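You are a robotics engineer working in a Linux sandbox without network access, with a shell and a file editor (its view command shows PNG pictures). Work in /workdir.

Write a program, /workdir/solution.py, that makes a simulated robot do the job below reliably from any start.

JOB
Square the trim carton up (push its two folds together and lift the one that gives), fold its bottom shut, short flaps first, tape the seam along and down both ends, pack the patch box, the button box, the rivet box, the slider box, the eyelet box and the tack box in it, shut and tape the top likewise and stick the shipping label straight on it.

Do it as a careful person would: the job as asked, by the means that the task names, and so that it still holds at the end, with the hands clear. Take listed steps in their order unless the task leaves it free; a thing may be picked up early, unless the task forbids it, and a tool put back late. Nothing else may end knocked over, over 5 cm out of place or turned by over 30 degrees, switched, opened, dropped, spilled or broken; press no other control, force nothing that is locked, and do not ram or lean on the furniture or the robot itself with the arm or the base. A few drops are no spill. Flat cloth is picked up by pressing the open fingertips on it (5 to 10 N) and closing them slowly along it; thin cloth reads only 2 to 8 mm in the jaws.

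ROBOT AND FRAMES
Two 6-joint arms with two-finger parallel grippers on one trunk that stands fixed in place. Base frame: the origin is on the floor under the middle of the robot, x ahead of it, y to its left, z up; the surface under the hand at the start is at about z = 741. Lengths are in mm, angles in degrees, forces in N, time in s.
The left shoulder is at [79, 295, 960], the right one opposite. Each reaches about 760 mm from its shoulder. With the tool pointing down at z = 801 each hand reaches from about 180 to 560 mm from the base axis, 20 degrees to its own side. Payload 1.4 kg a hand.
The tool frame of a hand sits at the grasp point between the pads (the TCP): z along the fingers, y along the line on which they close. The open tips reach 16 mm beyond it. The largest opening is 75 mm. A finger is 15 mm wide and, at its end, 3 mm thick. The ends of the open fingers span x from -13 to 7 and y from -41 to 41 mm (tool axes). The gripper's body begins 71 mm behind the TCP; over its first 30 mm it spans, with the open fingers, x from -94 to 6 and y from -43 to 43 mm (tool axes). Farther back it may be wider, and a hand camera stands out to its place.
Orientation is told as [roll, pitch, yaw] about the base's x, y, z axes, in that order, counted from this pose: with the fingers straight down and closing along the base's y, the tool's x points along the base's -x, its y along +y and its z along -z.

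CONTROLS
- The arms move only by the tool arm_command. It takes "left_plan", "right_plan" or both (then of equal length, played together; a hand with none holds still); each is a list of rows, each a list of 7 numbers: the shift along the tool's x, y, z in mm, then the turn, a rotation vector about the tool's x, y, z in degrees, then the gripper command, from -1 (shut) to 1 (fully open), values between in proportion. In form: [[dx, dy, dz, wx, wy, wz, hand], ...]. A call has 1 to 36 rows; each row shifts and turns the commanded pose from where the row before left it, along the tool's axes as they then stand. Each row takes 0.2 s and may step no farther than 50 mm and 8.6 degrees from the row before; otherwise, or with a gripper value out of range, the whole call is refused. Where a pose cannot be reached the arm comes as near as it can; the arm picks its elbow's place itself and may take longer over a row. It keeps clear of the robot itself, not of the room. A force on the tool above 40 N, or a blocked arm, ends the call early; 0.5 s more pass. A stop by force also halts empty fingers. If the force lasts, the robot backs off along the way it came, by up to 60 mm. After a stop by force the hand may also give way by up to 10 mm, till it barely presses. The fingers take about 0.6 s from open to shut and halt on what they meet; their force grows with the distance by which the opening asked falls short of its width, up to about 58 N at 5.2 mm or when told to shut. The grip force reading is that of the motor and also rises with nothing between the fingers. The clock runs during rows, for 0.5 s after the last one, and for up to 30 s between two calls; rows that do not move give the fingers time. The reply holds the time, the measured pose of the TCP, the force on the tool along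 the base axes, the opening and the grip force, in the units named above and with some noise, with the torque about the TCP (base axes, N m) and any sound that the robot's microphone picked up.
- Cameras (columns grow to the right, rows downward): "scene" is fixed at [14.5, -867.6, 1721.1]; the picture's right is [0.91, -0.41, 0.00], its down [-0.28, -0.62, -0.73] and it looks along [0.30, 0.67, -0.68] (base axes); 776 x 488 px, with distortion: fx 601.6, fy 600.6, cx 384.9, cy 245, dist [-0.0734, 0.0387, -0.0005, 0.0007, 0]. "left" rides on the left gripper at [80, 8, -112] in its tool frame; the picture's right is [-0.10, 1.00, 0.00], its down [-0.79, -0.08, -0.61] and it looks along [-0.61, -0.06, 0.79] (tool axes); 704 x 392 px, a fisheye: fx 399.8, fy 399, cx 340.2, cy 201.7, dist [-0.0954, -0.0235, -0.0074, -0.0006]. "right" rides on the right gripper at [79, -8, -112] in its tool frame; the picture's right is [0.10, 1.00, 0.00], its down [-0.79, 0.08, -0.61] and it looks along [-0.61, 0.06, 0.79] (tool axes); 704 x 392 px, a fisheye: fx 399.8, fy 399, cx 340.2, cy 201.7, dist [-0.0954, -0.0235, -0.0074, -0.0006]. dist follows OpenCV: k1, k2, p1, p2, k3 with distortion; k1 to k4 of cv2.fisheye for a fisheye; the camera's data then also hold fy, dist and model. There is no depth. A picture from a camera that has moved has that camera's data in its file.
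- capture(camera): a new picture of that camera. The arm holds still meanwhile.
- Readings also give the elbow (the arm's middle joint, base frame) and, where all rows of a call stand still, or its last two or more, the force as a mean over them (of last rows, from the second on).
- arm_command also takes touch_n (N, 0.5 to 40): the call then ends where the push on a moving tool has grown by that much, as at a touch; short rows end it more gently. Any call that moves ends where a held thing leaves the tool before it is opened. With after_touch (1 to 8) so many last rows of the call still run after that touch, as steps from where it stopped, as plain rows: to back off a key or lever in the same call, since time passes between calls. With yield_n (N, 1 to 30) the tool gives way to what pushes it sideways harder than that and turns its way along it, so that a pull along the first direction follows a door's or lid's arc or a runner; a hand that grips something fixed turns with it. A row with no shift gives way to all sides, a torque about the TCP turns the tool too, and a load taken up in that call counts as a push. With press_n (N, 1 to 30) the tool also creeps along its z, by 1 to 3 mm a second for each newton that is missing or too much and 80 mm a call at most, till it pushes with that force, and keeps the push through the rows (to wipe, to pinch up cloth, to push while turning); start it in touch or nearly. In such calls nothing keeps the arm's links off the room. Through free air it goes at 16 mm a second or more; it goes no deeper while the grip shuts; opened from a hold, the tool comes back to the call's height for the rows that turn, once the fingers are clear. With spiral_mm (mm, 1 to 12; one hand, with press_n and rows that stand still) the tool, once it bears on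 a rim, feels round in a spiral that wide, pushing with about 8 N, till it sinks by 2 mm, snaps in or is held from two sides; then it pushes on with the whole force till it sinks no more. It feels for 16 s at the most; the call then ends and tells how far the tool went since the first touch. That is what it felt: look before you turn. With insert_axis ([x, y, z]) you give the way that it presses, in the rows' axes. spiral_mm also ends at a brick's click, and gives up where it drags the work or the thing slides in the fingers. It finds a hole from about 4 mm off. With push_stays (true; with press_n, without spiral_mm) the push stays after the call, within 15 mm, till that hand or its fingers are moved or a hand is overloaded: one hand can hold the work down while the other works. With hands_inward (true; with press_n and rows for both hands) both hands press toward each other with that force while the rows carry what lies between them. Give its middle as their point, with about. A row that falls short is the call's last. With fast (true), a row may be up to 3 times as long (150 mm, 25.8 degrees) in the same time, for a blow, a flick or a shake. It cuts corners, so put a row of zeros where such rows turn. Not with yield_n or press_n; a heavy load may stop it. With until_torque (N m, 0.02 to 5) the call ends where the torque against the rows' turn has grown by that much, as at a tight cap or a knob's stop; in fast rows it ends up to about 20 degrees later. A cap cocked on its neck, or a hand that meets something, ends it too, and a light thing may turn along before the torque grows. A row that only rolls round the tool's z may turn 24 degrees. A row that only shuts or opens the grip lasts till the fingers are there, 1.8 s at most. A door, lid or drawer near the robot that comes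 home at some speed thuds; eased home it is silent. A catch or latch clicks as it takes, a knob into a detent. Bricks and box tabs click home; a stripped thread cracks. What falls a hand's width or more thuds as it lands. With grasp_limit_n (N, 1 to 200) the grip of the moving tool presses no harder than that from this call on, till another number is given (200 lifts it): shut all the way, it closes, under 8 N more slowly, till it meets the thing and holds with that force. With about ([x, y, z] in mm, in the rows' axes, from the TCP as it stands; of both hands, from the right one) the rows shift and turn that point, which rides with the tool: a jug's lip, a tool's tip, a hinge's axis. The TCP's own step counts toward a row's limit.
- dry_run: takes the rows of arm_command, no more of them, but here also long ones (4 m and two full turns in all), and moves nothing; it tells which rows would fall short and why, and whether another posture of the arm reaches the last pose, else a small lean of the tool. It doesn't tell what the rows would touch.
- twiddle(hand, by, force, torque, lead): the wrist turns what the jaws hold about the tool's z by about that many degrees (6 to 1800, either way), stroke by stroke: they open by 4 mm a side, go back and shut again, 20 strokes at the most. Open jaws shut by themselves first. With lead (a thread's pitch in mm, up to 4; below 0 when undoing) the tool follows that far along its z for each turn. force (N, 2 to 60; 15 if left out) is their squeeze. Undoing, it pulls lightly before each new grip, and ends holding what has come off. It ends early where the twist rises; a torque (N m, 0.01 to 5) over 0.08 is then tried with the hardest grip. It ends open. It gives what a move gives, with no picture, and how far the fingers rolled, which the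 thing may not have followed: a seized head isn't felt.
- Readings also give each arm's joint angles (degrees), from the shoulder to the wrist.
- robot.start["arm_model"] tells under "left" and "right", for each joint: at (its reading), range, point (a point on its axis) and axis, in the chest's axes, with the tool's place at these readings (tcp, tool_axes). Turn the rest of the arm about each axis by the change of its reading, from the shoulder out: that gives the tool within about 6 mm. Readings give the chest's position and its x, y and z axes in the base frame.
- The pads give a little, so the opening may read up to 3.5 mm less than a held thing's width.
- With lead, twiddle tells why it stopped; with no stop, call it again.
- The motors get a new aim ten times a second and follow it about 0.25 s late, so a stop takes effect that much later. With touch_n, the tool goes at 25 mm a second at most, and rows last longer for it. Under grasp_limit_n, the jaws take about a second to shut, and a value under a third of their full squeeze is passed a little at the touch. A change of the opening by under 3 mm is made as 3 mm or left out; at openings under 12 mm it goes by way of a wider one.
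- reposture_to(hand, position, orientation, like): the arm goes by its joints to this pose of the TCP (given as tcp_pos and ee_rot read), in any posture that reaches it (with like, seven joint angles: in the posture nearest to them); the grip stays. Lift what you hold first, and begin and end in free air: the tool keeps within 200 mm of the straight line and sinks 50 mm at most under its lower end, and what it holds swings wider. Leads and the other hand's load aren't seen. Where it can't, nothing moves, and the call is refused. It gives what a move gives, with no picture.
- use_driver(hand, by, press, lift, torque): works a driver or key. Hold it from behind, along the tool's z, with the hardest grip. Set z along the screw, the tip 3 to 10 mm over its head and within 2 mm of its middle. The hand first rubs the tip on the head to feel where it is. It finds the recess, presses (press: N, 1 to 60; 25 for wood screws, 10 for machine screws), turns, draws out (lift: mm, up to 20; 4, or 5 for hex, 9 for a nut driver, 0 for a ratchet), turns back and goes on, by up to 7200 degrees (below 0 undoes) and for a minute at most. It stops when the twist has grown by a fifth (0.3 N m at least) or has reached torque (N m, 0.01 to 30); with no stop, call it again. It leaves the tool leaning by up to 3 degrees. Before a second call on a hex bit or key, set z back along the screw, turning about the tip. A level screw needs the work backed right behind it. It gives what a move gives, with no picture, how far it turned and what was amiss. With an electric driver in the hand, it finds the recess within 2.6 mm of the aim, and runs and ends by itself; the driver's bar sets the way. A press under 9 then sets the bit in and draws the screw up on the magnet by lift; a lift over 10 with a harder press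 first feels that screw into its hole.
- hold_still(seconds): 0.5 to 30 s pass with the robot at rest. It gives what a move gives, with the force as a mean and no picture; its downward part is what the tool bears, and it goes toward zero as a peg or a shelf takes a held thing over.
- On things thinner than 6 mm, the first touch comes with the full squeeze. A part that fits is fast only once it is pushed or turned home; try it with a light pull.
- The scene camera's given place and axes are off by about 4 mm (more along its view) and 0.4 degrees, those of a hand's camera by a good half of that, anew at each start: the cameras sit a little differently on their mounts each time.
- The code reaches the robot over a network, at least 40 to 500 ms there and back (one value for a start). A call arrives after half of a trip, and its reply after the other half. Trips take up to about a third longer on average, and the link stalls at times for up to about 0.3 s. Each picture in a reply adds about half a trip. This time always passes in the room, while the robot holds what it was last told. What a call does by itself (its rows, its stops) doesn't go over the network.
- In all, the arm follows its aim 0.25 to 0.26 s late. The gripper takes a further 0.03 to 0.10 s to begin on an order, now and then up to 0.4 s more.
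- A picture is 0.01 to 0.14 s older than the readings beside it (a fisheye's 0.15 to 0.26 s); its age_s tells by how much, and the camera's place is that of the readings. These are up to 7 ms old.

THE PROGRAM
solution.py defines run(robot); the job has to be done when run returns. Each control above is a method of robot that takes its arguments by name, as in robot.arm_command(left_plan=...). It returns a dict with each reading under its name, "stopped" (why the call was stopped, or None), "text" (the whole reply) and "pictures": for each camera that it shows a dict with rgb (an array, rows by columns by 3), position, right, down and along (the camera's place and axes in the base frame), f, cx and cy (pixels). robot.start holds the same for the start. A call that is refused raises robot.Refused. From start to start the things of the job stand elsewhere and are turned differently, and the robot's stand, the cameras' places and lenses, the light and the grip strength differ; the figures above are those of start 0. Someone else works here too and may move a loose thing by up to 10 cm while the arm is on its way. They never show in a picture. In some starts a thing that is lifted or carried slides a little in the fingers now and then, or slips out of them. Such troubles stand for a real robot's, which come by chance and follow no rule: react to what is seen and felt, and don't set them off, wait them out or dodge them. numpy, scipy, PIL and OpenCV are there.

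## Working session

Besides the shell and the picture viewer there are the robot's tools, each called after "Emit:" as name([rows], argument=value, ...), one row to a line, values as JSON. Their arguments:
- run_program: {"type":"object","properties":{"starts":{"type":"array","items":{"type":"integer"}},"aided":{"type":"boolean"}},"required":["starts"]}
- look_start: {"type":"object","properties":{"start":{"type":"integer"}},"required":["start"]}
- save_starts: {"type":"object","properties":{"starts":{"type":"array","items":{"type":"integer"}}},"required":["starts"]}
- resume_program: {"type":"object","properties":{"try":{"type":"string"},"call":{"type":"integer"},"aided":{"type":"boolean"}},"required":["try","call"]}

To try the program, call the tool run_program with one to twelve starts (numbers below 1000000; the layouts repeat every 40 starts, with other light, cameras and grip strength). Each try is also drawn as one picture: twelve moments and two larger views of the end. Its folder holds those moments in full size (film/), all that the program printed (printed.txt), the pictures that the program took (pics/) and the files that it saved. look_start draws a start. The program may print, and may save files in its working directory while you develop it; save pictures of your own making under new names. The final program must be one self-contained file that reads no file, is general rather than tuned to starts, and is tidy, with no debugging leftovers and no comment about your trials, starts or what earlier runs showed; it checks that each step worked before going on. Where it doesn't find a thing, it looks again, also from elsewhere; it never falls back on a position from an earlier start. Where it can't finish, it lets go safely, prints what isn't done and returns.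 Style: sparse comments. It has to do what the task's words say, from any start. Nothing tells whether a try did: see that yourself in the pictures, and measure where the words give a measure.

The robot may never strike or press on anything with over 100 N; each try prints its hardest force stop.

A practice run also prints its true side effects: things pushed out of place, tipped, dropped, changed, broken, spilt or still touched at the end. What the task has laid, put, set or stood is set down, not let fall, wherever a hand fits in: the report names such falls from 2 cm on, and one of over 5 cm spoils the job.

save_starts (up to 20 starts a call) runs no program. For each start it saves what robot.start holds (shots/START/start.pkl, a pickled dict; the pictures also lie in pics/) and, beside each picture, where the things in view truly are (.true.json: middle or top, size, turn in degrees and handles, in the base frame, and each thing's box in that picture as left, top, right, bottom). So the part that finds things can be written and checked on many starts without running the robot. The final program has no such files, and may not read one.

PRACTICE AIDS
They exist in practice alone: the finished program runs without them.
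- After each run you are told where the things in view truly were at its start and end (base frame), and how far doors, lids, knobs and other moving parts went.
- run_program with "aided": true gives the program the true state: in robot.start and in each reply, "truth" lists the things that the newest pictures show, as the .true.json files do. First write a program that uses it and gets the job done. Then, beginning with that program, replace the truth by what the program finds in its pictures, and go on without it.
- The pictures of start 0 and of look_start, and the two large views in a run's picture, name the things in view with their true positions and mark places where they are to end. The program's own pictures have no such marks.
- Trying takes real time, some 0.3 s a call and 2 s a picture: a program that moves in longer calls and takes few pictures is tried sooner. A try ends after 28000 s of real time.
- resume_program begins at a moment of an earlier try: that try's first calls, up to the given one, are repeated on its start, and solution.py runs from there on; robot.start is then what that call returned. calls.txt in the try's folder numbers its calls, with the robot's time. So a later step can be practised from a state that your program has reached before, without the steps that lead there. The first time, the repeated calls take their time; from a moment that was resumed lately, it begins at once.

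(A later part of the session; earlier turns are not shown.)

```bash
cd /workdir && cat runs/016_start7/log.txt; ls runs/016_start7/pics; python3 mont.py tmp/m.png 3 0.7 runs/016_start7/pics/*.png
```

```text
l 67 400,60,980 -15,-15,0 e -1,1,3 0,-1,0 F -5,3,-1 w 0.0  
r 67 446,-607,834 0,-25,5 e 0,2,7 -1,0,-1 F -5,4,0 w 59.7  
    [415.0, -1.0, 743.0] -92.0 0 bw=91 lw=89 rw=89
l 68 410,20,945 -15,-15,0 e -2,5,3 0,-1,0 F -5,4,-2 w 0.0  
r 68 446,-607,789 0,-25,5 e 2,-1,11 -1,-1,0 F 1,0,2 w 59.7  
    [415.0, -1.0, 743.0] -92.0 0 bw=91 lw=89 rw=89
  settle 2 {'right': [0.5, -0.6, 0.1]}
l 72 410,20,905 -15,-15,0 e 3,-19,31 -6,-2,-2 F 1,-3,9 w 0.0  
r 72 445,-609,753 1,-25,5 e 3,-1,13 -1,-1,0 F 1,1,2 w 59.7  
    [415.0, -1.0, 743.0] -92.0 0 bw=100 lw=80 rw=80
r 74 445,-609,753 1,-25,5 e 2,1,12 0,-1,0 F 0,-1,3 w 21.8  
    [415.0, -1.0, 743.0] -92.0 0 bw=100 lw=80 rw=80
{'name': 'red tape gun', 'centre': [504.0, -588.0, 769.0], 'size': [307.0, 125.0, 58.0], 'yaw': 3.0, 'tilt': 1, 'foot_top_z': [739.0, 799.0], 'handles': [[411.0, -611.0, 770.0]]}
r 77 446,-607,874 0,-25,5 e -16,8,-23 2,4,0 F 0,0,-6 w 21.8  
    [415.0, -1.0, 743.0] -92.0 0 bw=100 lw=80 rw=80
{'name': 'red tape gun', 'centre': [485.0, -581.0, 849.0], 'size': [307.0, 125.0, 58.0], 'yaw': 3.0, 'tilt': 4, 'foot_top_z': [809.0, 889.0], 'handles': [[392.0, -603.0, 855.0]]}
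r 79 291,-481,895 0,-25,30 e -9,1,-7 -1,3,0 F 3,-2,-5 w 21.8  
    [415.0, -1.0, 743.0] -92.0 0 bw=100 lw=80 rw=80
r 81 271,-360,840 0,-25,68 e -7,-4,-4 -2,2,0 F 2,-3,-3 w 21.8  
    [415.0, -1.0, 743.0] -92.0 0 bw=100 lw=80 rw=80
{'name': 'red tape gun', 'centre': [269.0, -307.0, 834.0], 'size': [307.0, 125.0, 58.0], 'yaw': 66.0, 'tilt': 5, 'foot_top_z': [792.0, 877.0], 'handles': [[246.0, -399.0, 842.0]]}
r 84 271,-330,840 0,-25,68 e -6,-5,-3 -2,2,0 F 1,-2,-3 w 21.8  
    [415.0, -1.0, 743.0] -92.0 0 bw=100 lw=80 rw=80

r 85 271,-315,840 0,-25,68 e -7,-4,-3 -2,2,0 F 2,-2,-4 w 21.8  
    [415.0, -1.0, 743.0] -92.0 0 bw=100 lw=80 rw=80

r 86 271,-300,840 0,-25,68 e -9,-14,-4 -4,3,-2 F 0,-4,-4 w 21.8  
    [416.0, 0.0, 743.0] -92.0 0 bw=100 lw=80 rw=80

r 87 271,-285,840 0,-25,68 e -11,-14,-5 -4,3,-1 F 2,-2,-6 w 21.8  
    [420.0, 27.0, 743.0] -95.0 0 bw=107 lw=73 rw=73
 21.8
right_finger_force: 53.6
right_joint angles: [-3.9, -8.6, 0.0, 146.4, 36.2, 71.1, -69.4]
right_elbow: [40.0, -299.0, 1221.0]
right joints allow a turn about the tool's z of: [210.0, -40.0]
chest position: [0.0, -0.1, 959.9]
chest axes: [[1.0, 0.0, 0.0], [0.0, 1.0, 0.0001], [0.0, -0.0001, 1.0]]
r 89 301,-285,840 0,-25,68 e -18,-14,-8 -4,4,-1 F -3,-3,-4 w 21.8  
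    [420.0, 27.0, 743.0] -95.0 0 bw=107 lw=73 rw=73
{'name': 'red tape gun', 'centre': [292.0, -241.0, 829.0], 'size': [307.0, 125.0, 58.0], 'yaw': 64.0, 'tilt': 7, 'foot_top_z': [781.0, 877.0], 'handles': [[267.0, -332.0, 840.0]]}
r 91 331,-285,840 0,-25,68 e -17,-14,-7 -4,3,-2 F -2,-1,-5 w 21.8  
    [421.0, 30.0, 743.0] -94.0 0 bw=108 lw=72 rw=72
{'name': 'red tape gun', 'centre': [323.0, -241.0, 831.0], 'size': [307.0, 125.0, 58.0], 'yaw': 64.0, 'tilt': 7, 'foot_top_z': [783.0, 879.0], 'handles': [[298.0, -332.0, 842.0]]}
r 92 361,-285,840 0,-25,68 e -15,-15,-7 -4,3,-2 F -3,-1,-5 w 21.8  
    [422.0, 32.0, 743.0] -93.0 0 bw=108 lw=72 rw=72
{'name': 'red tape gun', 'centre': [355.0, -242.0, 831.0], 'size': [307.0, 125.0, 58.0], 'yaw': 64.0, 'tilt': 7, 'foot_top_z': [783.0, 879.0], 'handles': [[330.0, -333.0, 842.0]]}
r 95 366,-320,840 0,-25,68 e -11,-6,-6 -3,2,0 F -3,2,-4 w 21.8  
    [422.0, 32.0, 743.0] -93.0 0 bw=109 lw=71 rw=71
r 97 366,-350,840 0,-25,68 e -9,-6,-6 -3,2,0 F -2,3,-4 w 21.8  
    [422.0, 32.0, 743.0] -93.0 0 bw=109 lw=71 rw=71
r 98 366,-380,840 0,-25,68 e -9,-5,-4 -3,2,0 F -2,2,-4 w 21.8  
    [422.0, 32.0, 743.0] -93.0 0 bw=109 lw=71 rw=71
[{'name': 'red tape gun', 'centre': [362.0, -327.0, 834.0], 'size': [307.0, 125.0, 58.0], 'yaw': 66.0, 'tilt': 6, 'foot_top_z': [789.0, 879.0], 'handles': [[341.0, -419.0, 843.0]]}]
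048_right.json
048_right.png
054_right.json
054_right.png
058_right.json
058_right.png
060_right.json
060_right.png
064_scene.json
064_scene.png
065_right.json
065_right.png
071_scene.json
071_scene.png
075_scene.json
075_scene.png
076_right.json
076_right.png
081_scene.json
081_scene.png
082_right.json
082_right.png
```

View /workdir/tmp/m.png

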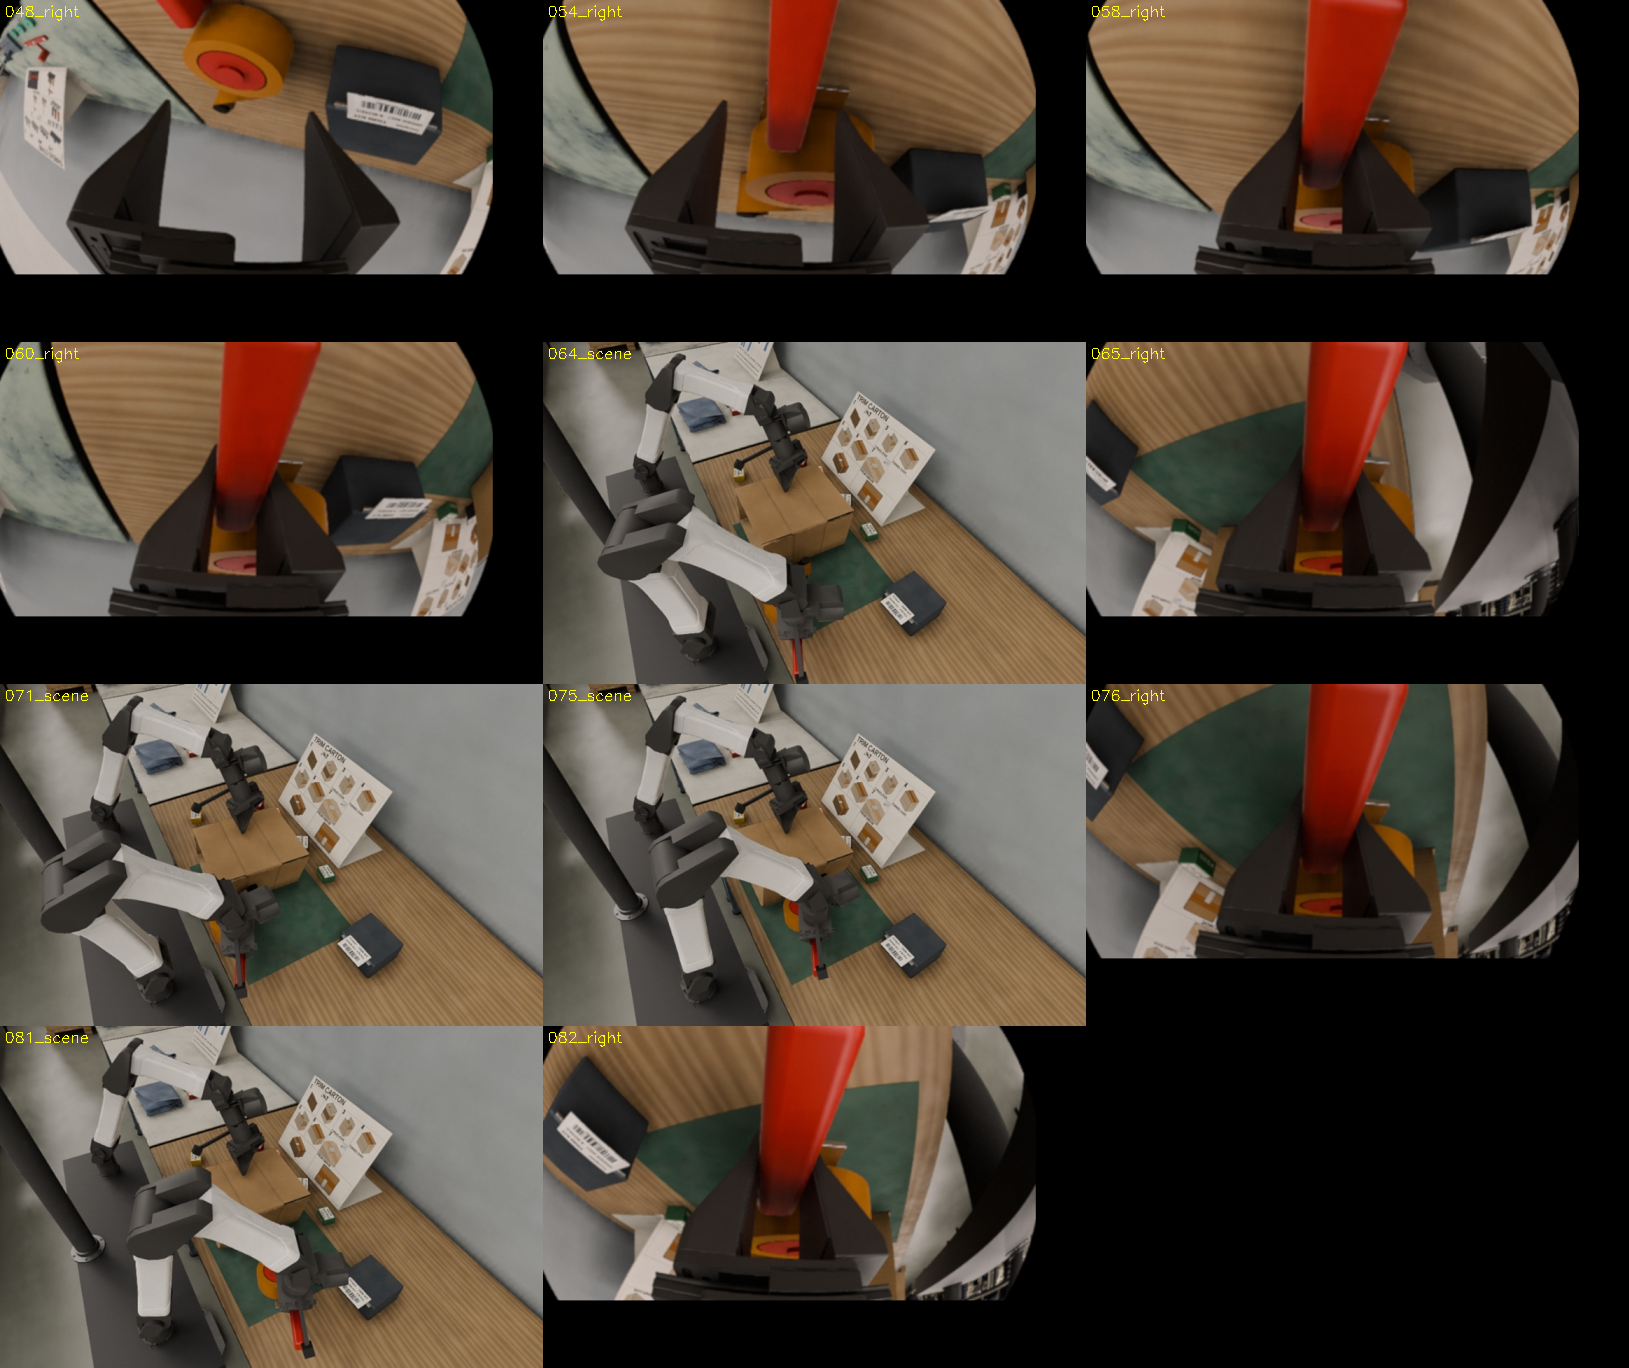

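```bash
cd /workdir && ls runs/003_start0/pics runs/004_start0/pics runs/005_start0/pics | tr '\n' ' '; python3 crop.py tmp/c.png 4 runs/015_start7/pics/041_right.png:270,0,470,210 runs/016_start7/pics/054_right.png:270,90,470,300; python3 mont.py tmp/m.png 3 0.7 runs/003_start0/pics/0[01][1-9]_right.png
```

```text
runs/003_start0/pics: 000_left.json 000_left.png 000_right.json 000_right.png 000_scene.json 000_scene.png 005_scene.json 005_scene.png 007_right.json 007_right.png 009_right.json 009_right.png 011_right.json 011_right.png 014_right.json 014_right.png 016_right.json 016_right.png  runs/004_start0/pics: 000_left.json 000_left.png 000_right.json 000_right.png 000_scene.json 000_scene.png 002_right.json 002_right.png 004_right.json 004_right.png 007_right.json 007_right.png 009_right.json 009_right.png 011_right.json 011_right.png 014_right.json 014_right.png 016_right.json 016_right.png 018_right.json 018_right.png 021_right.json 021_right.png 023_right.json 023_right.png 025_right.json 025_right.png 028_right.json 028_right.png 030_right.json 030_right.png 032_right.json 032_right.png 035_right.json 035_right.png  runs/005_start0/pics: 000_left.json 000_left.png 000_right.json 000_right.png 000_scene.json 000_scene.png 003_left.json 003_left.png 004_right.json 004_right.png 008_left.json 008_left.png 009_right.json 009_right.png 010_scene.json 010_scene.png 013_scene.json 013_scene.png 015_scene.json 015_scene.png 017_scene.json 017_scene.png 019_scene.json 019_scene.png 021_scene.json 021_scene.png 023_scene.json 023_scene.png 024_scene.json 024_scene.png 027_scene.json 027_scene.png 
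```

View /workdir/tmp/c.png

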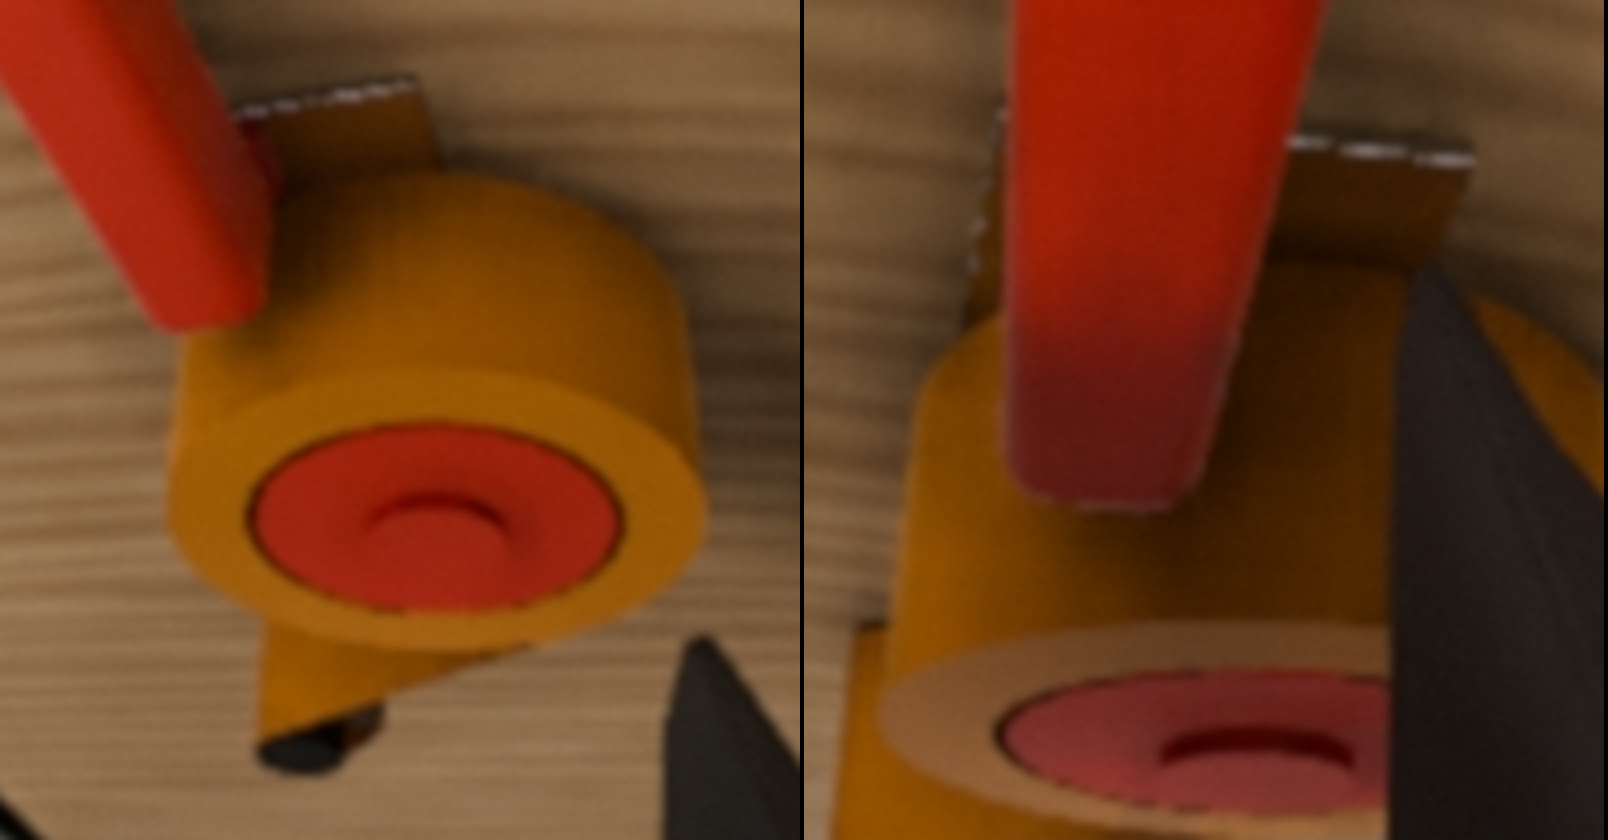

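View /workdir/tmp/m.png

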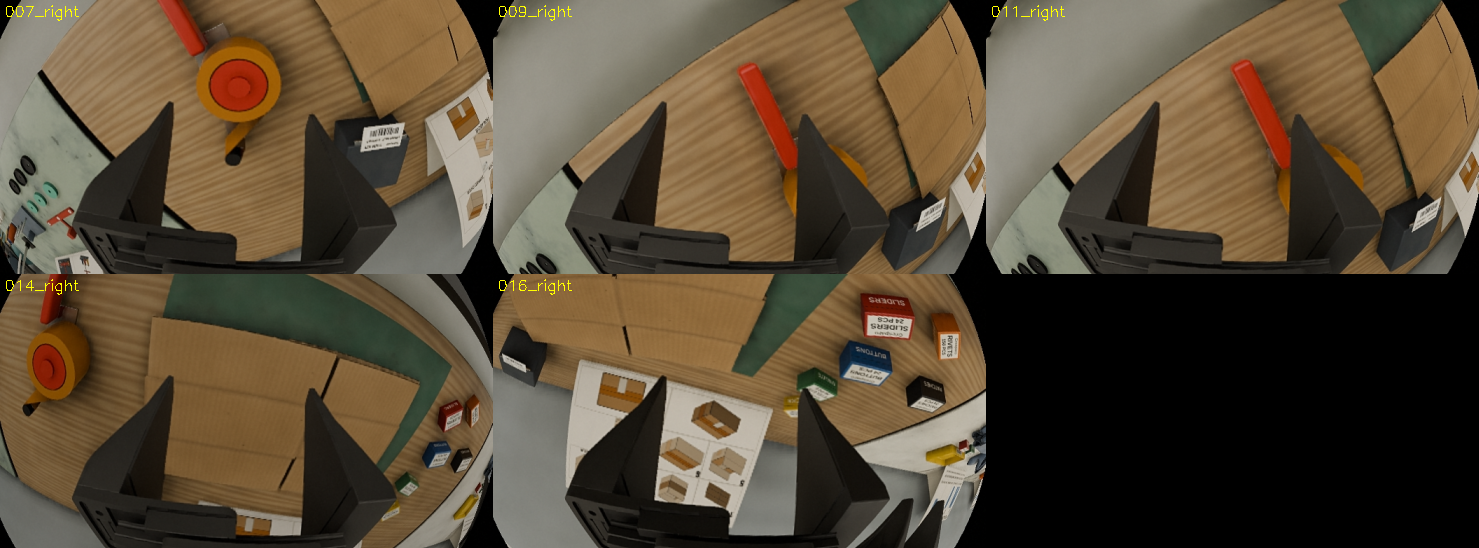

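```bash
cd /workdir && python3 mont.py tmp/m.png 3 0.7 runs/004_start0/pics/00[2479]_right.png runs/004_start0/pics/01[1468]_right.png runs/004_start0/pics/021_right.png
```

```text
(no output)
```

View /workdir/tmp/m.png

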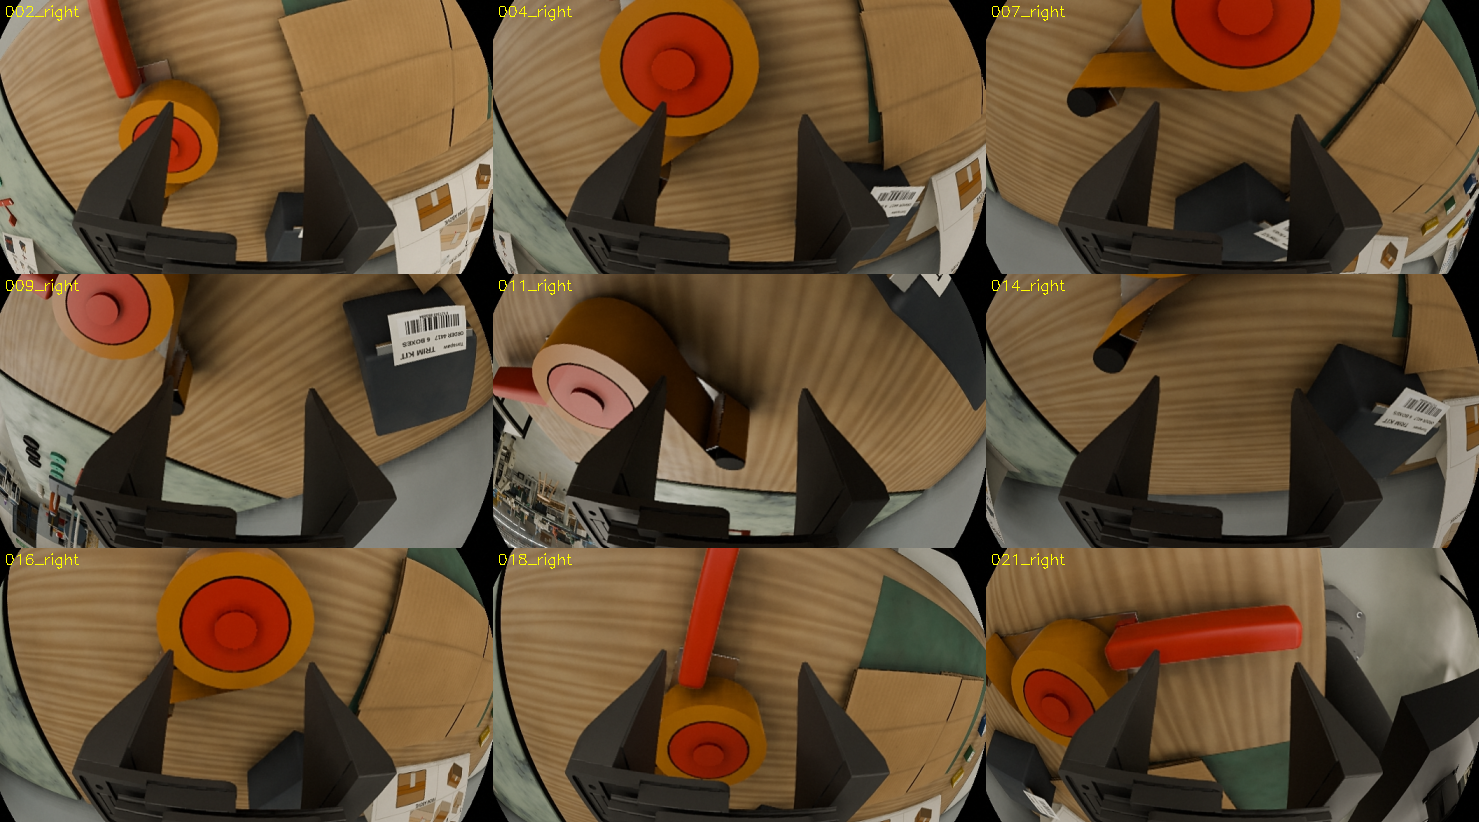

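```bash
cd /workdir && python3 - <<'EOF'
from dev import *
ims=[]
for f,b in (('007',(90,40,290,200)),('011',(230,120,430,290)),('014',(110,0,310,160)),('009',(160,50,360,220))):
    im=cv2.imread(f'runs/004_start0/pics/{f}_right.png')[b[1]:b[3],b[0]:b[2],::-1].astype(float)
    im=(255*(im/255)**0.55).astype(np.uint8)
    ims.append(cv2.resize(im,None,fx=3.3,fy=3.3,interpolation=cv2.INTER_CUBIC))
save('tmp/c.png',ims,2)
EOF
```

```text
(no output)
```

View /workdir/tmp/c.png

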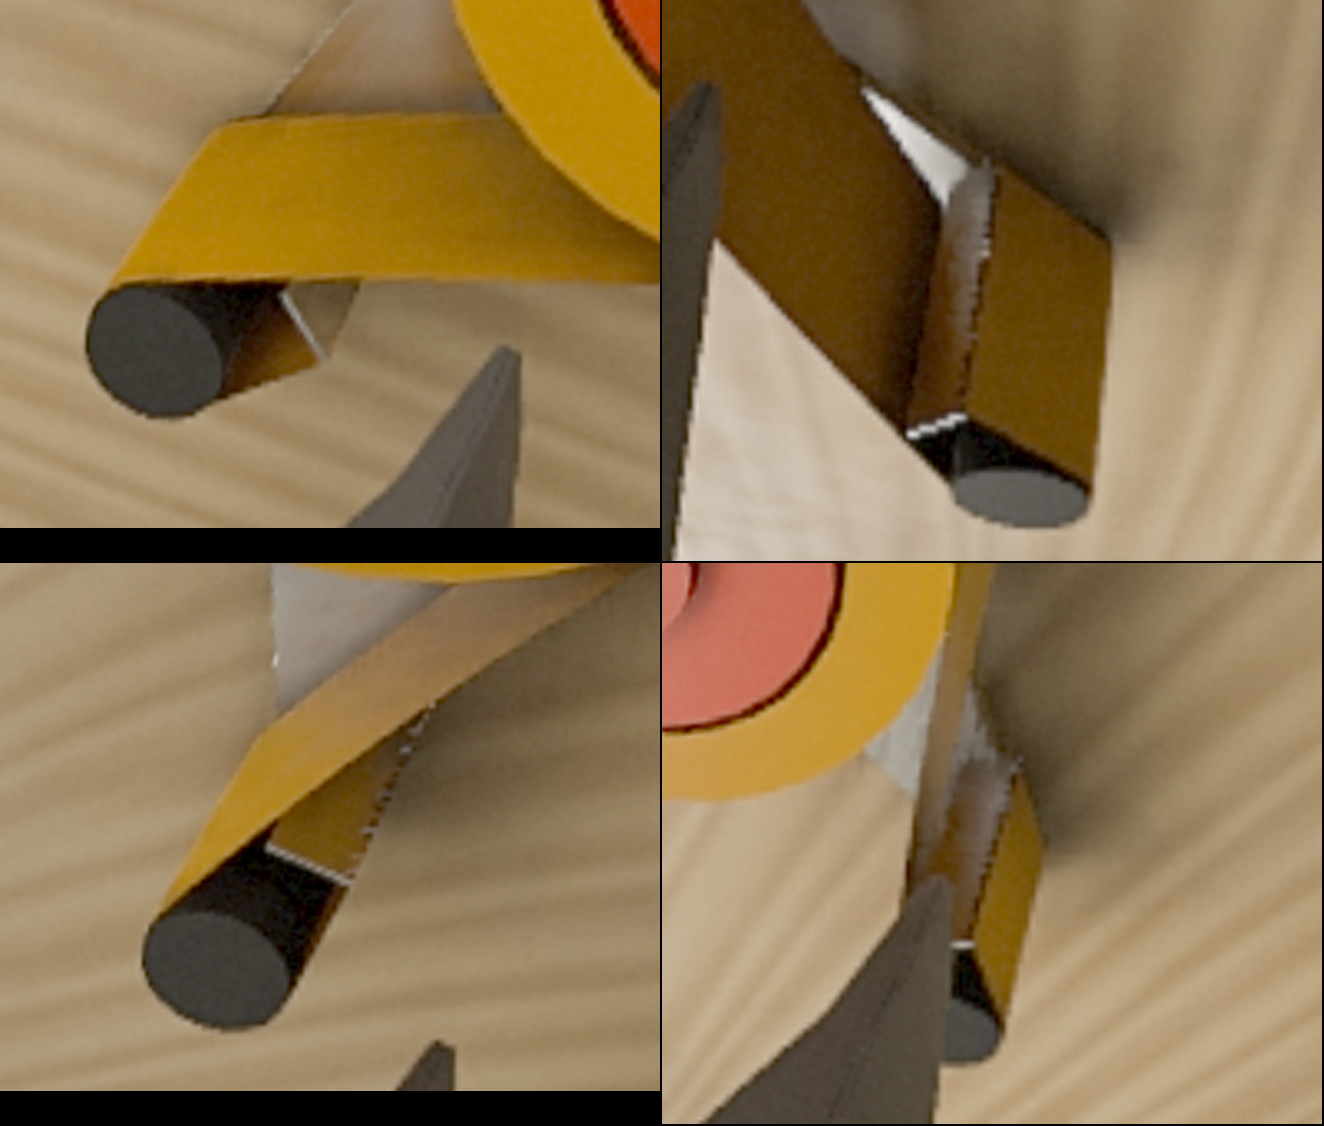

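```bash
cd /workdir && cat > t1.py <<'EOF'

def gunR(m, phi):
    f = math.radians(phi)
    gx = -EZ*math.cos(f) - m*math.sin(f); gy = -m*math.cos(f) + EZ*math.sin(f)
    return np.column_stack([gx, gy, np.cross(gx, gy)])

def run(robot):
    b = Bot(robot)
    b.tell = lambda: print("      gun", {k: v for k, v in b.truth.get("red tape gun", {}).items() if k in ("centre","tilt","yaw","handles","foot_top_z")}, b.truth["trim carton"]["centre"])
    b.go(right=(V(400,-560,900), rpy(0,-20,-15), 1), left=(V(330,0,900), rpy(-40,0,0), -1))
    b.snap("right")
    g = b.truth["red tape gun"]
    G0 = rz(g["yaw"]); H = V(*g["handles"][0]); G0p = H + G0 @ V(70,0,0)
    hR = rpy(0,-25,0); hp = V(-35,0,-5)
    tg = (G0p + G0 @ hp, G0 @ hR)
    b.go(right=(tg[0]+V(0,0,70), tg[1], 0.6), left=(V(330,-40,800), rpy(-50,0,0), -1))
    b.go(right=(tg[0]-V(0,0,8), tg[1], 0.6), left=(V(330,-50,735), rpy(-50,0,0), -1), step=15)
    b.go(right=(*b.cmd["right"], -1), n=4)
    b.go(right=(tg[0]+V(0,0,200), tg[1]), step=25)
    RO = V(169,-24,0); m = V(-1,0,0)
    def at(x,y,z,phi):
        G = gunR(m, phi)
        return V(x,y,z) + G @ (hp-RO), G @ hR
    b.go(right=at(500,-330,880,45))
    b.go(right=at(470,-230,800,10))
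    b.settle(right=at(470,-230,800,10))
    off = b.cmd["right"][0]-at(470,-230,800,10)[0]; dR = b.cmd["right"][1] @ at(470,-230,800,10)[1].T
    at2 = lambda *a: (at(*a)[0]+off, dR @ at(*a)[1])
    b.snap("left"); b.snap("scene")
    for z in (770,755,740):
        b.go(right=at2(470,-230,z,10), step=8)
        b.snap("left")
    for x in (440,410,380):
        b.go(right=at2(x,-230,740,10), step=8)
        b.snap("left")
    b.snap("scene")
    for z in (770,800,830):
        b.go(right=at2(370,-230,z,10), step=8)
        b.snap("left")
    b.snap("scene")
    print([t for t in b.truth.values() if "tape" in t["name"]])
EOF
cat base.py bot0.py t1.py > solution.py
```

```text
(no output)
```

Emit:
run_program(starts=[7], aided=true)

```text
start 7: the program ran to its end; ended at 32 s after 28 calls; force stops 0; side effects: tc carton left bottom is still touched; tc gun is still touched; picture: runs/017_start7/film.png
truly, at the start (base frame, mm): trim carton middle [406.0, -35.0, 743.0], turned -93.0 degrees; patch box middle [633.0, 15.0, 759.0], turned -124.0 degrees; trim carton inside top [361.0, -33.0, 829.0], turned -93.0 degrees; button box middle [359.0, 185.0, 757.0], turned 148.0 degrees; rivet box middle [633.0, 206.0, 755.0], turned -108.0 degrees; slider box middle [594.0, 301.0, 755.0], turned -48.0 degrees; eyelet box middle [635.0, -131.0, 754.0], turned 81.0 degrees; tack box middle [361.0, 346.0, 754.0], turned 72.0 degrees; shipping label middle [516.0, -414.0, 815.0], turned -85.0 degrees; trim carton front bottom flap middle [312.0, -30.0, 743.0], turned to 0.0 degrees (shut 90.0, open 0.0); trim carton left bottom flap middle [318.0, 5.0, 750.0], turned to 0.0 degrees (shut 90.0, open 0.0); trim carton left wall middle [408.0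, 1.0, 750.0], turned to 2.0 degrees (shut 90.0, open 0.0); trim carton back bottom flap middle [305.0, -200.0, 753.0], turned to 0.0 degrees (shut 90.0, open 0.0); trim carton back wall middle [398.0, -204.0, 753.0], turned to 178.0 degrees (shut 90.0, open 0.0); trim carton right bottom flap middle [307.0, -235.0, 746.0], turned to -0.0 degrees (shut 90.0, open 0.0); trim carton right wall middle [397.0, -240.0, 746.0], turned to 2.0 degrees (shut 90.0, open 0.0)
truly, at the end (base frame, mm): trim carton middle [407.0, -36.0, 743.0], turned -93.0 degrees; patch box middle [633.0, 15.0, 759.0], turned -124.0 degrees; trim carton inside top [362.0, -34.0, 829.0], turned -93.0 degrees; button box middle [359.0, 185.0, 757.0], turned 148.0 degrees; rivet box middle [633.0, 206.0, 755.0], turned -108.0 degrees; slider box middle [594.0, 301.0, 755.0], turned -48.0 degrees; eyelet box middle [635.0, -131.0, 754.0], turned 81.0 degrees; tack box middle [361.0, 346.0, 754.0], turned 72.0 degrees; shipping label middle [516.0, -414.0, 815.0], turned -85.0 degrees; trim carton front bottom flap middle [313.0, -32.0, 743.0], turned to -0.0 degrees (shut 90.0, open 0.0); trim carton left bottom flap middle [318.0, 3.0, 749.0], turned to 0.3 degrees (shut 90.0, open 0.0); trim carton left wall middle [408.0, -1.0, 750.0], turned to 2.0 degrees (shut 90.0, open 0.0); red tape gun middle [387.0, -589.0, 974.0], turned 3.0 degrees; trim carton front top flap middle [500.0, -40.0, 743.0], turned to -0.0 degrees (shut 90.0, open 0.0); trim carton left top flap middle [498.0, -5.0, 750.0], turned to 0.0 degrees (shut 90.0, open 0.0); trim carton back bottom flap middle [305.0, -202.0, 753.0], turned to 0.0 degrees (shut 90.0, open 0.0)
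truly, parts that move: trim carton front bottom flap turns from 90 (shut) to 0 (open) degrees: 0 at the start, 0 to 0 on the way, -0 at the end; trim carton left bottom flap turns from 90 (shut) to 0 (open) degrees: 0 at the start, 0 to 0.3 on the way, 0.3 at the end; trim carton left wall turns from 90 (shut) to 0 (open) degrees: 2 at the start, 2 to 2 on the way, 2 at the end; trim carton back bottom flap turns from 90 (shut) to 0 (open) degrees: 0 at the start, 0 to 0 on the way, 0 at the end; trim carton back wall turns from 90 (shut) to 0 (open) degrees: 178 at the start, 178 to 178 on the way, 178 at the end; trim carton right bottom flap turns from 90 (shut) to 0 (open) degrees: -0 at the start, -0 to -0 on the way, -0 at the end; trim carton right wall turns from 90 (shut) to 0 (open) degrees: 2 at the start, 2 to 2 on the way, 2 at the end; trim carton left top flap turns from 90 (shut) to 0 (open) degrees: 0 at the start, 0 to 0 on the way, 0 at the end
```

```bash
cd /workdir && cat runs/017_start7/log.txt; cat runs/017_start7/calls.txt | head -9; cat > k2.py <<'EOF'
from k1 import *
hR = rpy(0,-25,0); hp = V(-35,0,-5); RO = V(169,-24,0)
for psi in (160,180,200,220):
  for phi in (-10,10,30,50):
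    out=[]
    for x,y in [(470,-230),(420,-200),(370,-200),(420,-100),(370,-100)]:
        G=gunR(rz(psi)@V(1,0,0),phi); q,e=reach('right',V(x,y,765)+G@(hp-RO),G@hR)
        out.append(str(q.round().astype(int)) if e<1 else '-')
    print(psi,phi,*out)
EOF
python3 k2.py
```

```text
l 4 330,0,900 -40,0,0 e 3,2,3 0,-1,0 F -1,1,1 w 0.0  
r 4 400,-560,900 0,-20,-15 e -2,4,0 0,0,0 F -5,4,-2 w 74.9  
      gun {'centre': [503.0, -584.0, 769.0], 'yaw': 5.0, 'tilt': 0, 'foot_top_z': [740.0, 798.0], 'handles': [[411.0, -610.0, 769.0]]} [406.0, -35.0, 743.0]
l 6 330,-40,800 -50,0,0 e 3,0,5 0,-1,0 F 1,0,4 w 0.0  
r 6 446,-607,834 0,-25,5 e -1,2,3 0,0,0 F -4,3,0 w 60.1  
      gun {'centre': [503.0, -584.0, 769.0], 'yaw': 5.0, 'tilt': 0, 'foot_top_z': [740.0, 798.0], 'handles': [[411.0, -610.0, 769.0]]} [406.0, -35.0, 743.0]
l 8 330,-50,735 -50,0,0 e 7,-9,30 -5,-1,-2 F 0,3,8 w 0.0  
r 8 446,-607,756 0,-25,5 e 3,-2,6 0,0,0 F 1,0,2 w 60.1  
      gun {'centre': [503.0, -584.0, 769.0], 'yaw': 5.0, 'tilt': 0, 'foot_top_z': [740.0, 798.0], 'handles': [[411.0, -610.0, 769.0]]} [407.0, -36.0, 743.0]
r 10 446,-607,756 0,-25,5 e 3,1,6 0,0,0 F 2,-1,4 w 21.8  
      gun {'centre': [504.0, -588.0, 769.0], 'yaw': 3.0, 'tilt': 1, 'foot_top_z': [739.0, 799.0], 'handles': [[411.0, -610.0, 770.0]]} [407.0, -36.0, 743.0]
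r 12 446,-607,964 0,-25,5 e -10,5,-21 2,4,0 F -1,1,-5 w 21.8  
      gun {'centre': [491.0, -586.0, 944.0], 'yaw': 3.0, 'tilt': 4, 'foot_top_z': [904.0, 984.0], 'handles': [[399.0, -608.0, 950.0]]} [407.0, -36.0, 743.0]
UNREACHABLE right [ 435. -564.  976.] [ 14. -19.  -6.] [-40.  50.  33.  88.  68. -35.] 4
UNREACHABLE right [ 448. -531.  972.] [ 14. -11. -13.] [-35.  61.  13.  88.  73. -23.] 55
UNREACHABLE right [ 450. -532.  976.] [ 13. -11. -13.] [-35.  60.  13.  88.  73. -22.] 63
UNREACHABLE right [ 450. -532.  976.] [ 13. -11. -13.] [-35.  60.  13.  88.  73. -22.] 63
UNREACHABLE right [ 450. -532.  976.] [ 13. -11. -13.] [-35.  60.  13.  88.  73. -22.] 63
  settle 2 {'right': [-22.0, -377.0, -62.5]}
r 15 446,-607,934 0,-25,5 e -12,6,-24 2,5,0 F 7,-5,-2 w 21.8  
      gun {'centre': [489.0, -584.0, 910.0], 'yaw': 3.0, 'tilt': 5, 'foot_top_z': [868.0, 952.0], 'handles': [[397.0, -606.0, 917.0]]} [407.0, -36.0, 743.0]
r 16 446,-607,919 0,-25,5 e -12,7,-25 2,5,0 F 4,-4,-3 w 21.8  
      gun {'centre': [488.0, -584.0, 895.0], 'yaw': 3.0, 'tilt': 5, 'foot_top_z': [852.0, 937.0], 'handles': [[396.0, -606.0, 902.0]]} [407.0, -36.0, 743.0]
r 18 446,-607,904 0,-25,5 e -14,7,-24 2,5,0 F 3,-4,-3 w 21.8  
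      gun {'centre': [487.0, -583.0, 881.0], 'yaw': 3.0, 'tilt': 5, 'foot_top_z': [838.0, 923.0], 'handles': [[395.0, -605.0, 887.0]]} [407.0, -36.0, 743.0]
r 20 416,-607,904 0,-25,5 e -13,7,-24 2,5,0 F 6,-4,-4 w 21.8  
      gun {'centre': [457.0, -583.0, 880.0], 'yaw': 3.0, 'tilt': 5, 'foot_top_z': [837.0, 923.0], 'handles': [[365.0, -605.0, 888.0]]} [407.0, -36.0, 743.0]
r 22 386,-607,904 0,-25,5 e -14,7,-22 2,5,0 F 2,-3,-4 w 21.8  
      gun {'centre': [426.0, -583.0, 882.0], 'yaw': 3.0, 'tilt': 5, 'foot_top_z': [839.0, 925.0], 'handles': [[334.0, -605.0, 890.0]]} [407.0, -36.0, 743.0]
r 24 356,-607,904 0,-25,5 e -14,6,-19 2,5,0 F 2,-3,-4 w 21.8  
      gun {'centre': [396.0, -585.0, 885.0], 'yaw': 3.0, 'tilt': 5, 'foot_top_z': [842.0, 927.0], 'handles': [[304.0, -607.0, 892.0]]} [407.0, -36.0, 743.0]
r 27 346,-607,934 0,-25,5 e -14,5,-23 2,5,0 F 0,1,-6 w 21.8  
      gun {'centre': [386.0, -586.0, 910.0], 'yaw': 3.0, 'tilt': 5, 'foot_top_z': [868.0, 953.0], 'handles': [[293.0, -608.0, 918.0]]} [407.0, -36.0, 743.0]
r 29 346,-607,964 0,-25,5 e -13,5,-24 2,5,0 F -2,4,-6 w 21.8  
      gun {'centre': [386.0, -587.0, 939.0], 'yaw': 3.0, 'tilt': 5, 'foot_top_z': [896.0, 982.0], 'handles': [[294.0, -609.0, 947.0]]} [407.0, -36.0, 743.0]
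r 31 346,-607,994 0,-25,5 e -11,4,-20 1,5,0 F 0,2,-6 w 21.8  
      gun {'centre': [387.0, -589.0, 974.0], 'yaw': 3.0, 'tilt': 5, 'foot_top_z': [932.0, 1016.0], 'handles': [[295.0, -611.0, 981.0]]} [407.0, -36.0, 743.0]
[{'name': 'red tape gun', 'centre': [387.0, -589.0, 974.0], 'size': [307.0, 125.0, 58.0], 'yaw': 3.0, 'tilt': 5, 'foot_top_z': [932.0, 1016.0], 'handles': [[295.0, -611.0, 981.0]]}]
1 3.5 s arm_command
2 3.8 s capture
3 5.7 s arm_command
4 7.7 s arm_command
5 9.7 s arm_command
6 12.3 s arm_command
7 12.6 s capture
8 13.0 s capture
9 14.8 s arm_command
160 -10 [-14  40  85  52  25 103] [-12  28 106  38  25 109] [-14  20 118  38  25 105] - -
160 10 [-13  19 118  19  27 105] [-10   8 134   8  29 112] [-12  -2 144  11  28 108] - -
160 30 [-11   7 146 -16  30 105] [ -6  -5 159 -24  34 112] [ -7 -19 168 -17  33 110] - -
160 50 [ -8  14 168 -64  35 103] - - - -
180 -10 - [-9 50 71 86 28 71] [-10  39  90  79  28  69] [  5  41  85  54  25 101] [  5  30 103  45  25 103]
180 10 [-14  41  84  74  26  58] [-11  28 104  60  25  65] [-12  20 117  60  26  61] [  6  19 118  21  27 103] [  7  10 131  15  27 105]
180 30 [-17  25 114  50  22  48] [-14  13 131  37  21  56] [-17   6 140  43  22  48] [  8   6 146 -14  30 104] [  9  -4 157 -17  31 106]
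180 50 [-21  21 135  29  16  32] [-18  10 152  14  16  43] [-24   6 157  31  16  22] [ 10  13 168 -62  34 102] -
200 -10 - - - - -
200 10 - - - [ 6 41 84 75 26 57] [  6  30 101  67  26  58]
200 30 - [-15  37 101  86  30  10] [-18  29 114  83  32   6] [  2  26 113  53  22  45] [  3  17 127  47  22  46]
200 50 - [-23  38 116  81  28 -20] [-28  33 127  79  32 -26] [ -2  22 134  34  16  28] [ -3  14 145  31  16  26]
220 -10 - - - - -
220 10 - - - - -
220 30 - - - - -
220 50 - - - - [ -6  40 113  85  31 -24]
```

```bash
cd /workdir && python3 - <<'EOF'
s=open('bot0.py').read()
s=s.replace('''    def snap(self, c):''','''    def solve(self, s, p, R, near=None):
        k = self.kin[s]
        near = self.q(s) if near is None else near
        sg = 1 if s == "right" else -1
        b = math.degrees(math.atan2(p[1] + 300 * sg, p[0] - 60)) * sg
        best = None
        for q0 in (near, [b,30,90,50,90,0], [b,20,130,-40,90,0], [b-30,30,110,20,40,60], [b+30,30,110,20,140,-60], [b-30,30,110,20,40,-60], [b+30,30,110,20,140,60]):
            q, e = k.ik(p, R, q0)
            if e < 0.5:
                return q
        return None

    def move(self, left=None, right=None, speed=1.0, **kw):
        tg = {s: t for s, t in (("left", left), ("right", right)) if t is not None}
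        ends, n = {}, 1
        for s, t in tg.items():
            q0 = self.kin[s].ik(*self.cmd[s], self.q(s))[0]
            q1 = self.solve(s, t[0], t[1], q0)
            if q1 is None:
                print("NO IK", s, I(t[0]), I(to_rpy(t[1]))); raise RuntimeError("no ik")
            ends[s] = q0, q1
            P = [self.kin[s].chain(q0 + (q1 - q0) * f)[:2] for f in np.linspace(0, 1, 21)]
            n = max(n, math.ceil(20 * max(max(np.linalg.norm(a[0] - b[0]) / 45, np.linalg.norm(rotvec(a[1].T @ b[1])) / 8) for a, b in zip(P, P[1:])) / speed))
        return self.play({s: [(*self.kin[s].chain(q0 + (q1 - q0) * k / n)[:2], tg[s][2] if len(tg[s]) > 2 else self.grip[s]) for k in range(1, n + 1)] for s, (q0, q1) in ends.items()}, **kw)

    def snap(self, c):''')
s=s.replace('''        if not all(self.ok(s, paths[s]) for s in paths):
            return None''','''        if not all(self.ok(s, paths[s]) for s in paths):
            raise RuntimeError("unreachable")''')
open('bot0.py','w').write(s)
EOF
cat > t1.py <<'EOF'

def gunR(m, phi):
    f = math.radians(phi)
    gx = -EZ*math.cos(f) - m*math.sin(f); gy = -m*math.cos(f) + EZ*math.sin(f)
    return np.column_stack([gx, gy, np.cross(gx, gy)])

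def run(robot):
    b = Bot(robot)
    b.tell = lambda: print("      gun", {k: v for k, v in b.truth.get("red tape gun", {}).items() if k in ("centre","tilt","yaw","handles","foot_top_z")})
    hR = rpy(0,-25,0); hp = V(-35,0,-5)
    b.cmd["right"] = V(446,-607,964), rpy(0,-25,5); b.grip["right"] = -1
    RO = V(169,-24,0); m = V(-1,0,0)
    def at(x,y,z,phi):
        G = gunR(m, phi)
        return V(x,y,z) + G @ (hp-RO), G @ hR
    b.go(right=(V(330,-450,1000), rpy(0,-25,5)))
    b.move(right=at(440,-180,860,15))
    b.go(right=at(440,-180,810,15))
    b.settle(right=at(440,-180,810,15))
    off = b.cmd["right"][0]-at(440,-180,810,15)[0]; dR = b.cmd["right"][1] @ at(440,-180,810,15)[1].T
    at2 = lambda *a: (at(*a)[0]+off, dR @ at(*a)[1])
    b.snap("left"); b.snap("scene")
    for z in (770,750,735):
        b.go(right=at2(440,-180,z,15), step=8)
        b.snap("left")
    for x in (410,380,350):
        b.go(right=at2(x,-180,735,15), step=8)
        b.snap("left")
    b.snap("scene")
    for z in (770,800,830):
        b.go(right=at2(340,-180,z,15), step=8)
        b.snap("left")
    b.snap("scene")
    print([t for t in b.truth.values() if "tape" in t["name"]])
EOF
cat base.py bot0.py t1.py > solution.py
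```

```text
(no output)
```

Emit:
resume_program(try="runs/017_start7", call=6, aided=true)

```text
start 7: the program ran to its end; ended at 43 s after 28 calls; force stops 0; side effects: tc carton left bottom is still touched; tc gun is still touched; picture: runs/018_start7/film.png
truly, at the start (base frame, mm): trim carton middle [406.0, -35.0, 743.0], turned -93.0 degrees; patch box middle [633.0, 15.0, 759.0], turned -124.0 degrees; trim carton inside top [361.0, -33.0, 829.0], turned -93.0 degrees; button box middle [359.0, 185.0, 757.0], turned 148.0 degrees; rivet box middle [633.0, 206.0, 755.0], turned -108.0 degrees; slider box middle [594.0, 301.0, 755.0], turned -48.0 degrees; eyelet box middle [635.0, -131.0, 754.0], turned 81.0 degrees; tack box middle [361.0, 346.0, 754.0], turned 72.0 degrees; shipping label middle [516.0, -414.0, 815.0], turned -85.0 degrees; trim carton front bottom flap middle [312.0, -30.0, 743.0], turned to 0.0 degrees (shut 90.0, open 0.0); trim carton left bottom flap middle [318.0, 5.0, 750.0], turned to 0.0 degrees (shut 90.0, open 0.0); trim carton left wall middle [408.0, 1.0, 750.0], turned to 2.0 degrees (shut 90.0, open 0.0); trim carton back bottom flap middle [305.0, -200.0, 753.0], turned to 0.0 degrees (shut 90.0, open 0.0); trim carton back wall middle [398.0, -204.0, 753.0], turned to 178.0 degrees (shut 90.0, open 0.0); trim carton right bottom flap middle [307.0, -235.0, 746.0], turned to -0.0 degrees (shut 90.0, open 0.0); trim carton right wall middle [397.0, -240.0, 746.0], turned to 2.0 degrees (shut 90.0, open 0.0)
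truly, at the end (base frame, mm): trim carton middle [407.0, -36.0, 743.0], turned -93.0 degrees; patch box middle [633.0, 15.0, 759.0], turned -124.0 degrees; trim carton inside top [362.0, -34.0, 829.0], turned -93.0 degrees; button box middle [359.0, 185.0, 757.0], turned 148.0 degrees; rivet box middle [633.0, 206.0, 755.0], turned -108.0 degrees; slider box middle [594.0, 301.0, 755.0], turned -48.0 degrees; eyelet box middle [635.0, -131.0, 754.0], turned 81.0 degrees; tack box middle [361.0, 346.0, 754.0], turned 72.0 degrees; shipping label middle [516.0, -414.0, 815.0], turned -85.0 degrees; trim carton front bottom flap middle [313.0, -32.0, 743.0], turned to -0.0 degrees (shut 90.0, open 0.0); trim carton left bottom flap middle [318.0, 3.0, 749.0], turned to 0.3 degrees (shut 90.0, open 0.0); trim carton left wall middle [408.0, -1.0, 750.0], turned to 2.0 degrees (shut 90.0, open 0.0); red tape gun middle [336.0, -177.0, 987.0], turned 2.0 degrees; trim carton left top flap middle [498.0, -5.0, 750.0], turned to 0.0 degrees (shut 90.0, open 0.0); trim carton back bottom flap middle [305.0, -202.0, 753.0], turned to 0.0 degrees (shut 90.0, open 0.0); trim carton back wall middle [399.0, -206.0, 753.0], turned to 178.0 degrees (shut 90.0, open 0.0)
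truly, parts that move: trim carton front bottom flap turns from 90 (shut) to 0 (open) degrees: 0 at the start, 0 to 0 on the way, -0 at the end; trim carton left bottom flap turns from 90 (shut) to 0 (open) degrees: 0 at the start, 0 to 0.3 on the way, 0.3 at the end; trim carton left wall turns from 90 (shut) to 0 (open) degrees: 2 at the start, 2 to 2 on the way, 2 at the end; trim carton back bottom flap turns from 90 (shut) to 0 (open) degrees: 0 at the start, 0 to 0 on the way, 0 at the end; trim carton back wall turns from 90 (shut) to 0 (open) degrees: 178 at the start, 178 to 178 on the way, 178 at the end; trim carton right bottom flap turns from 90 (shut) to 0 (open) degrees: -0 at the start, -0 to -0 on the way, -0 at the end; trim carton right wall turns from 90 (shut) to 0 (open) degrees: 2 at the start, 2 to 2 on the way, 2 at the end; trim carton left top flap turns from 90 (shut) to 0 (open) degrees: 0 at the start, 0 to 0 on the way, 0 at the end
```

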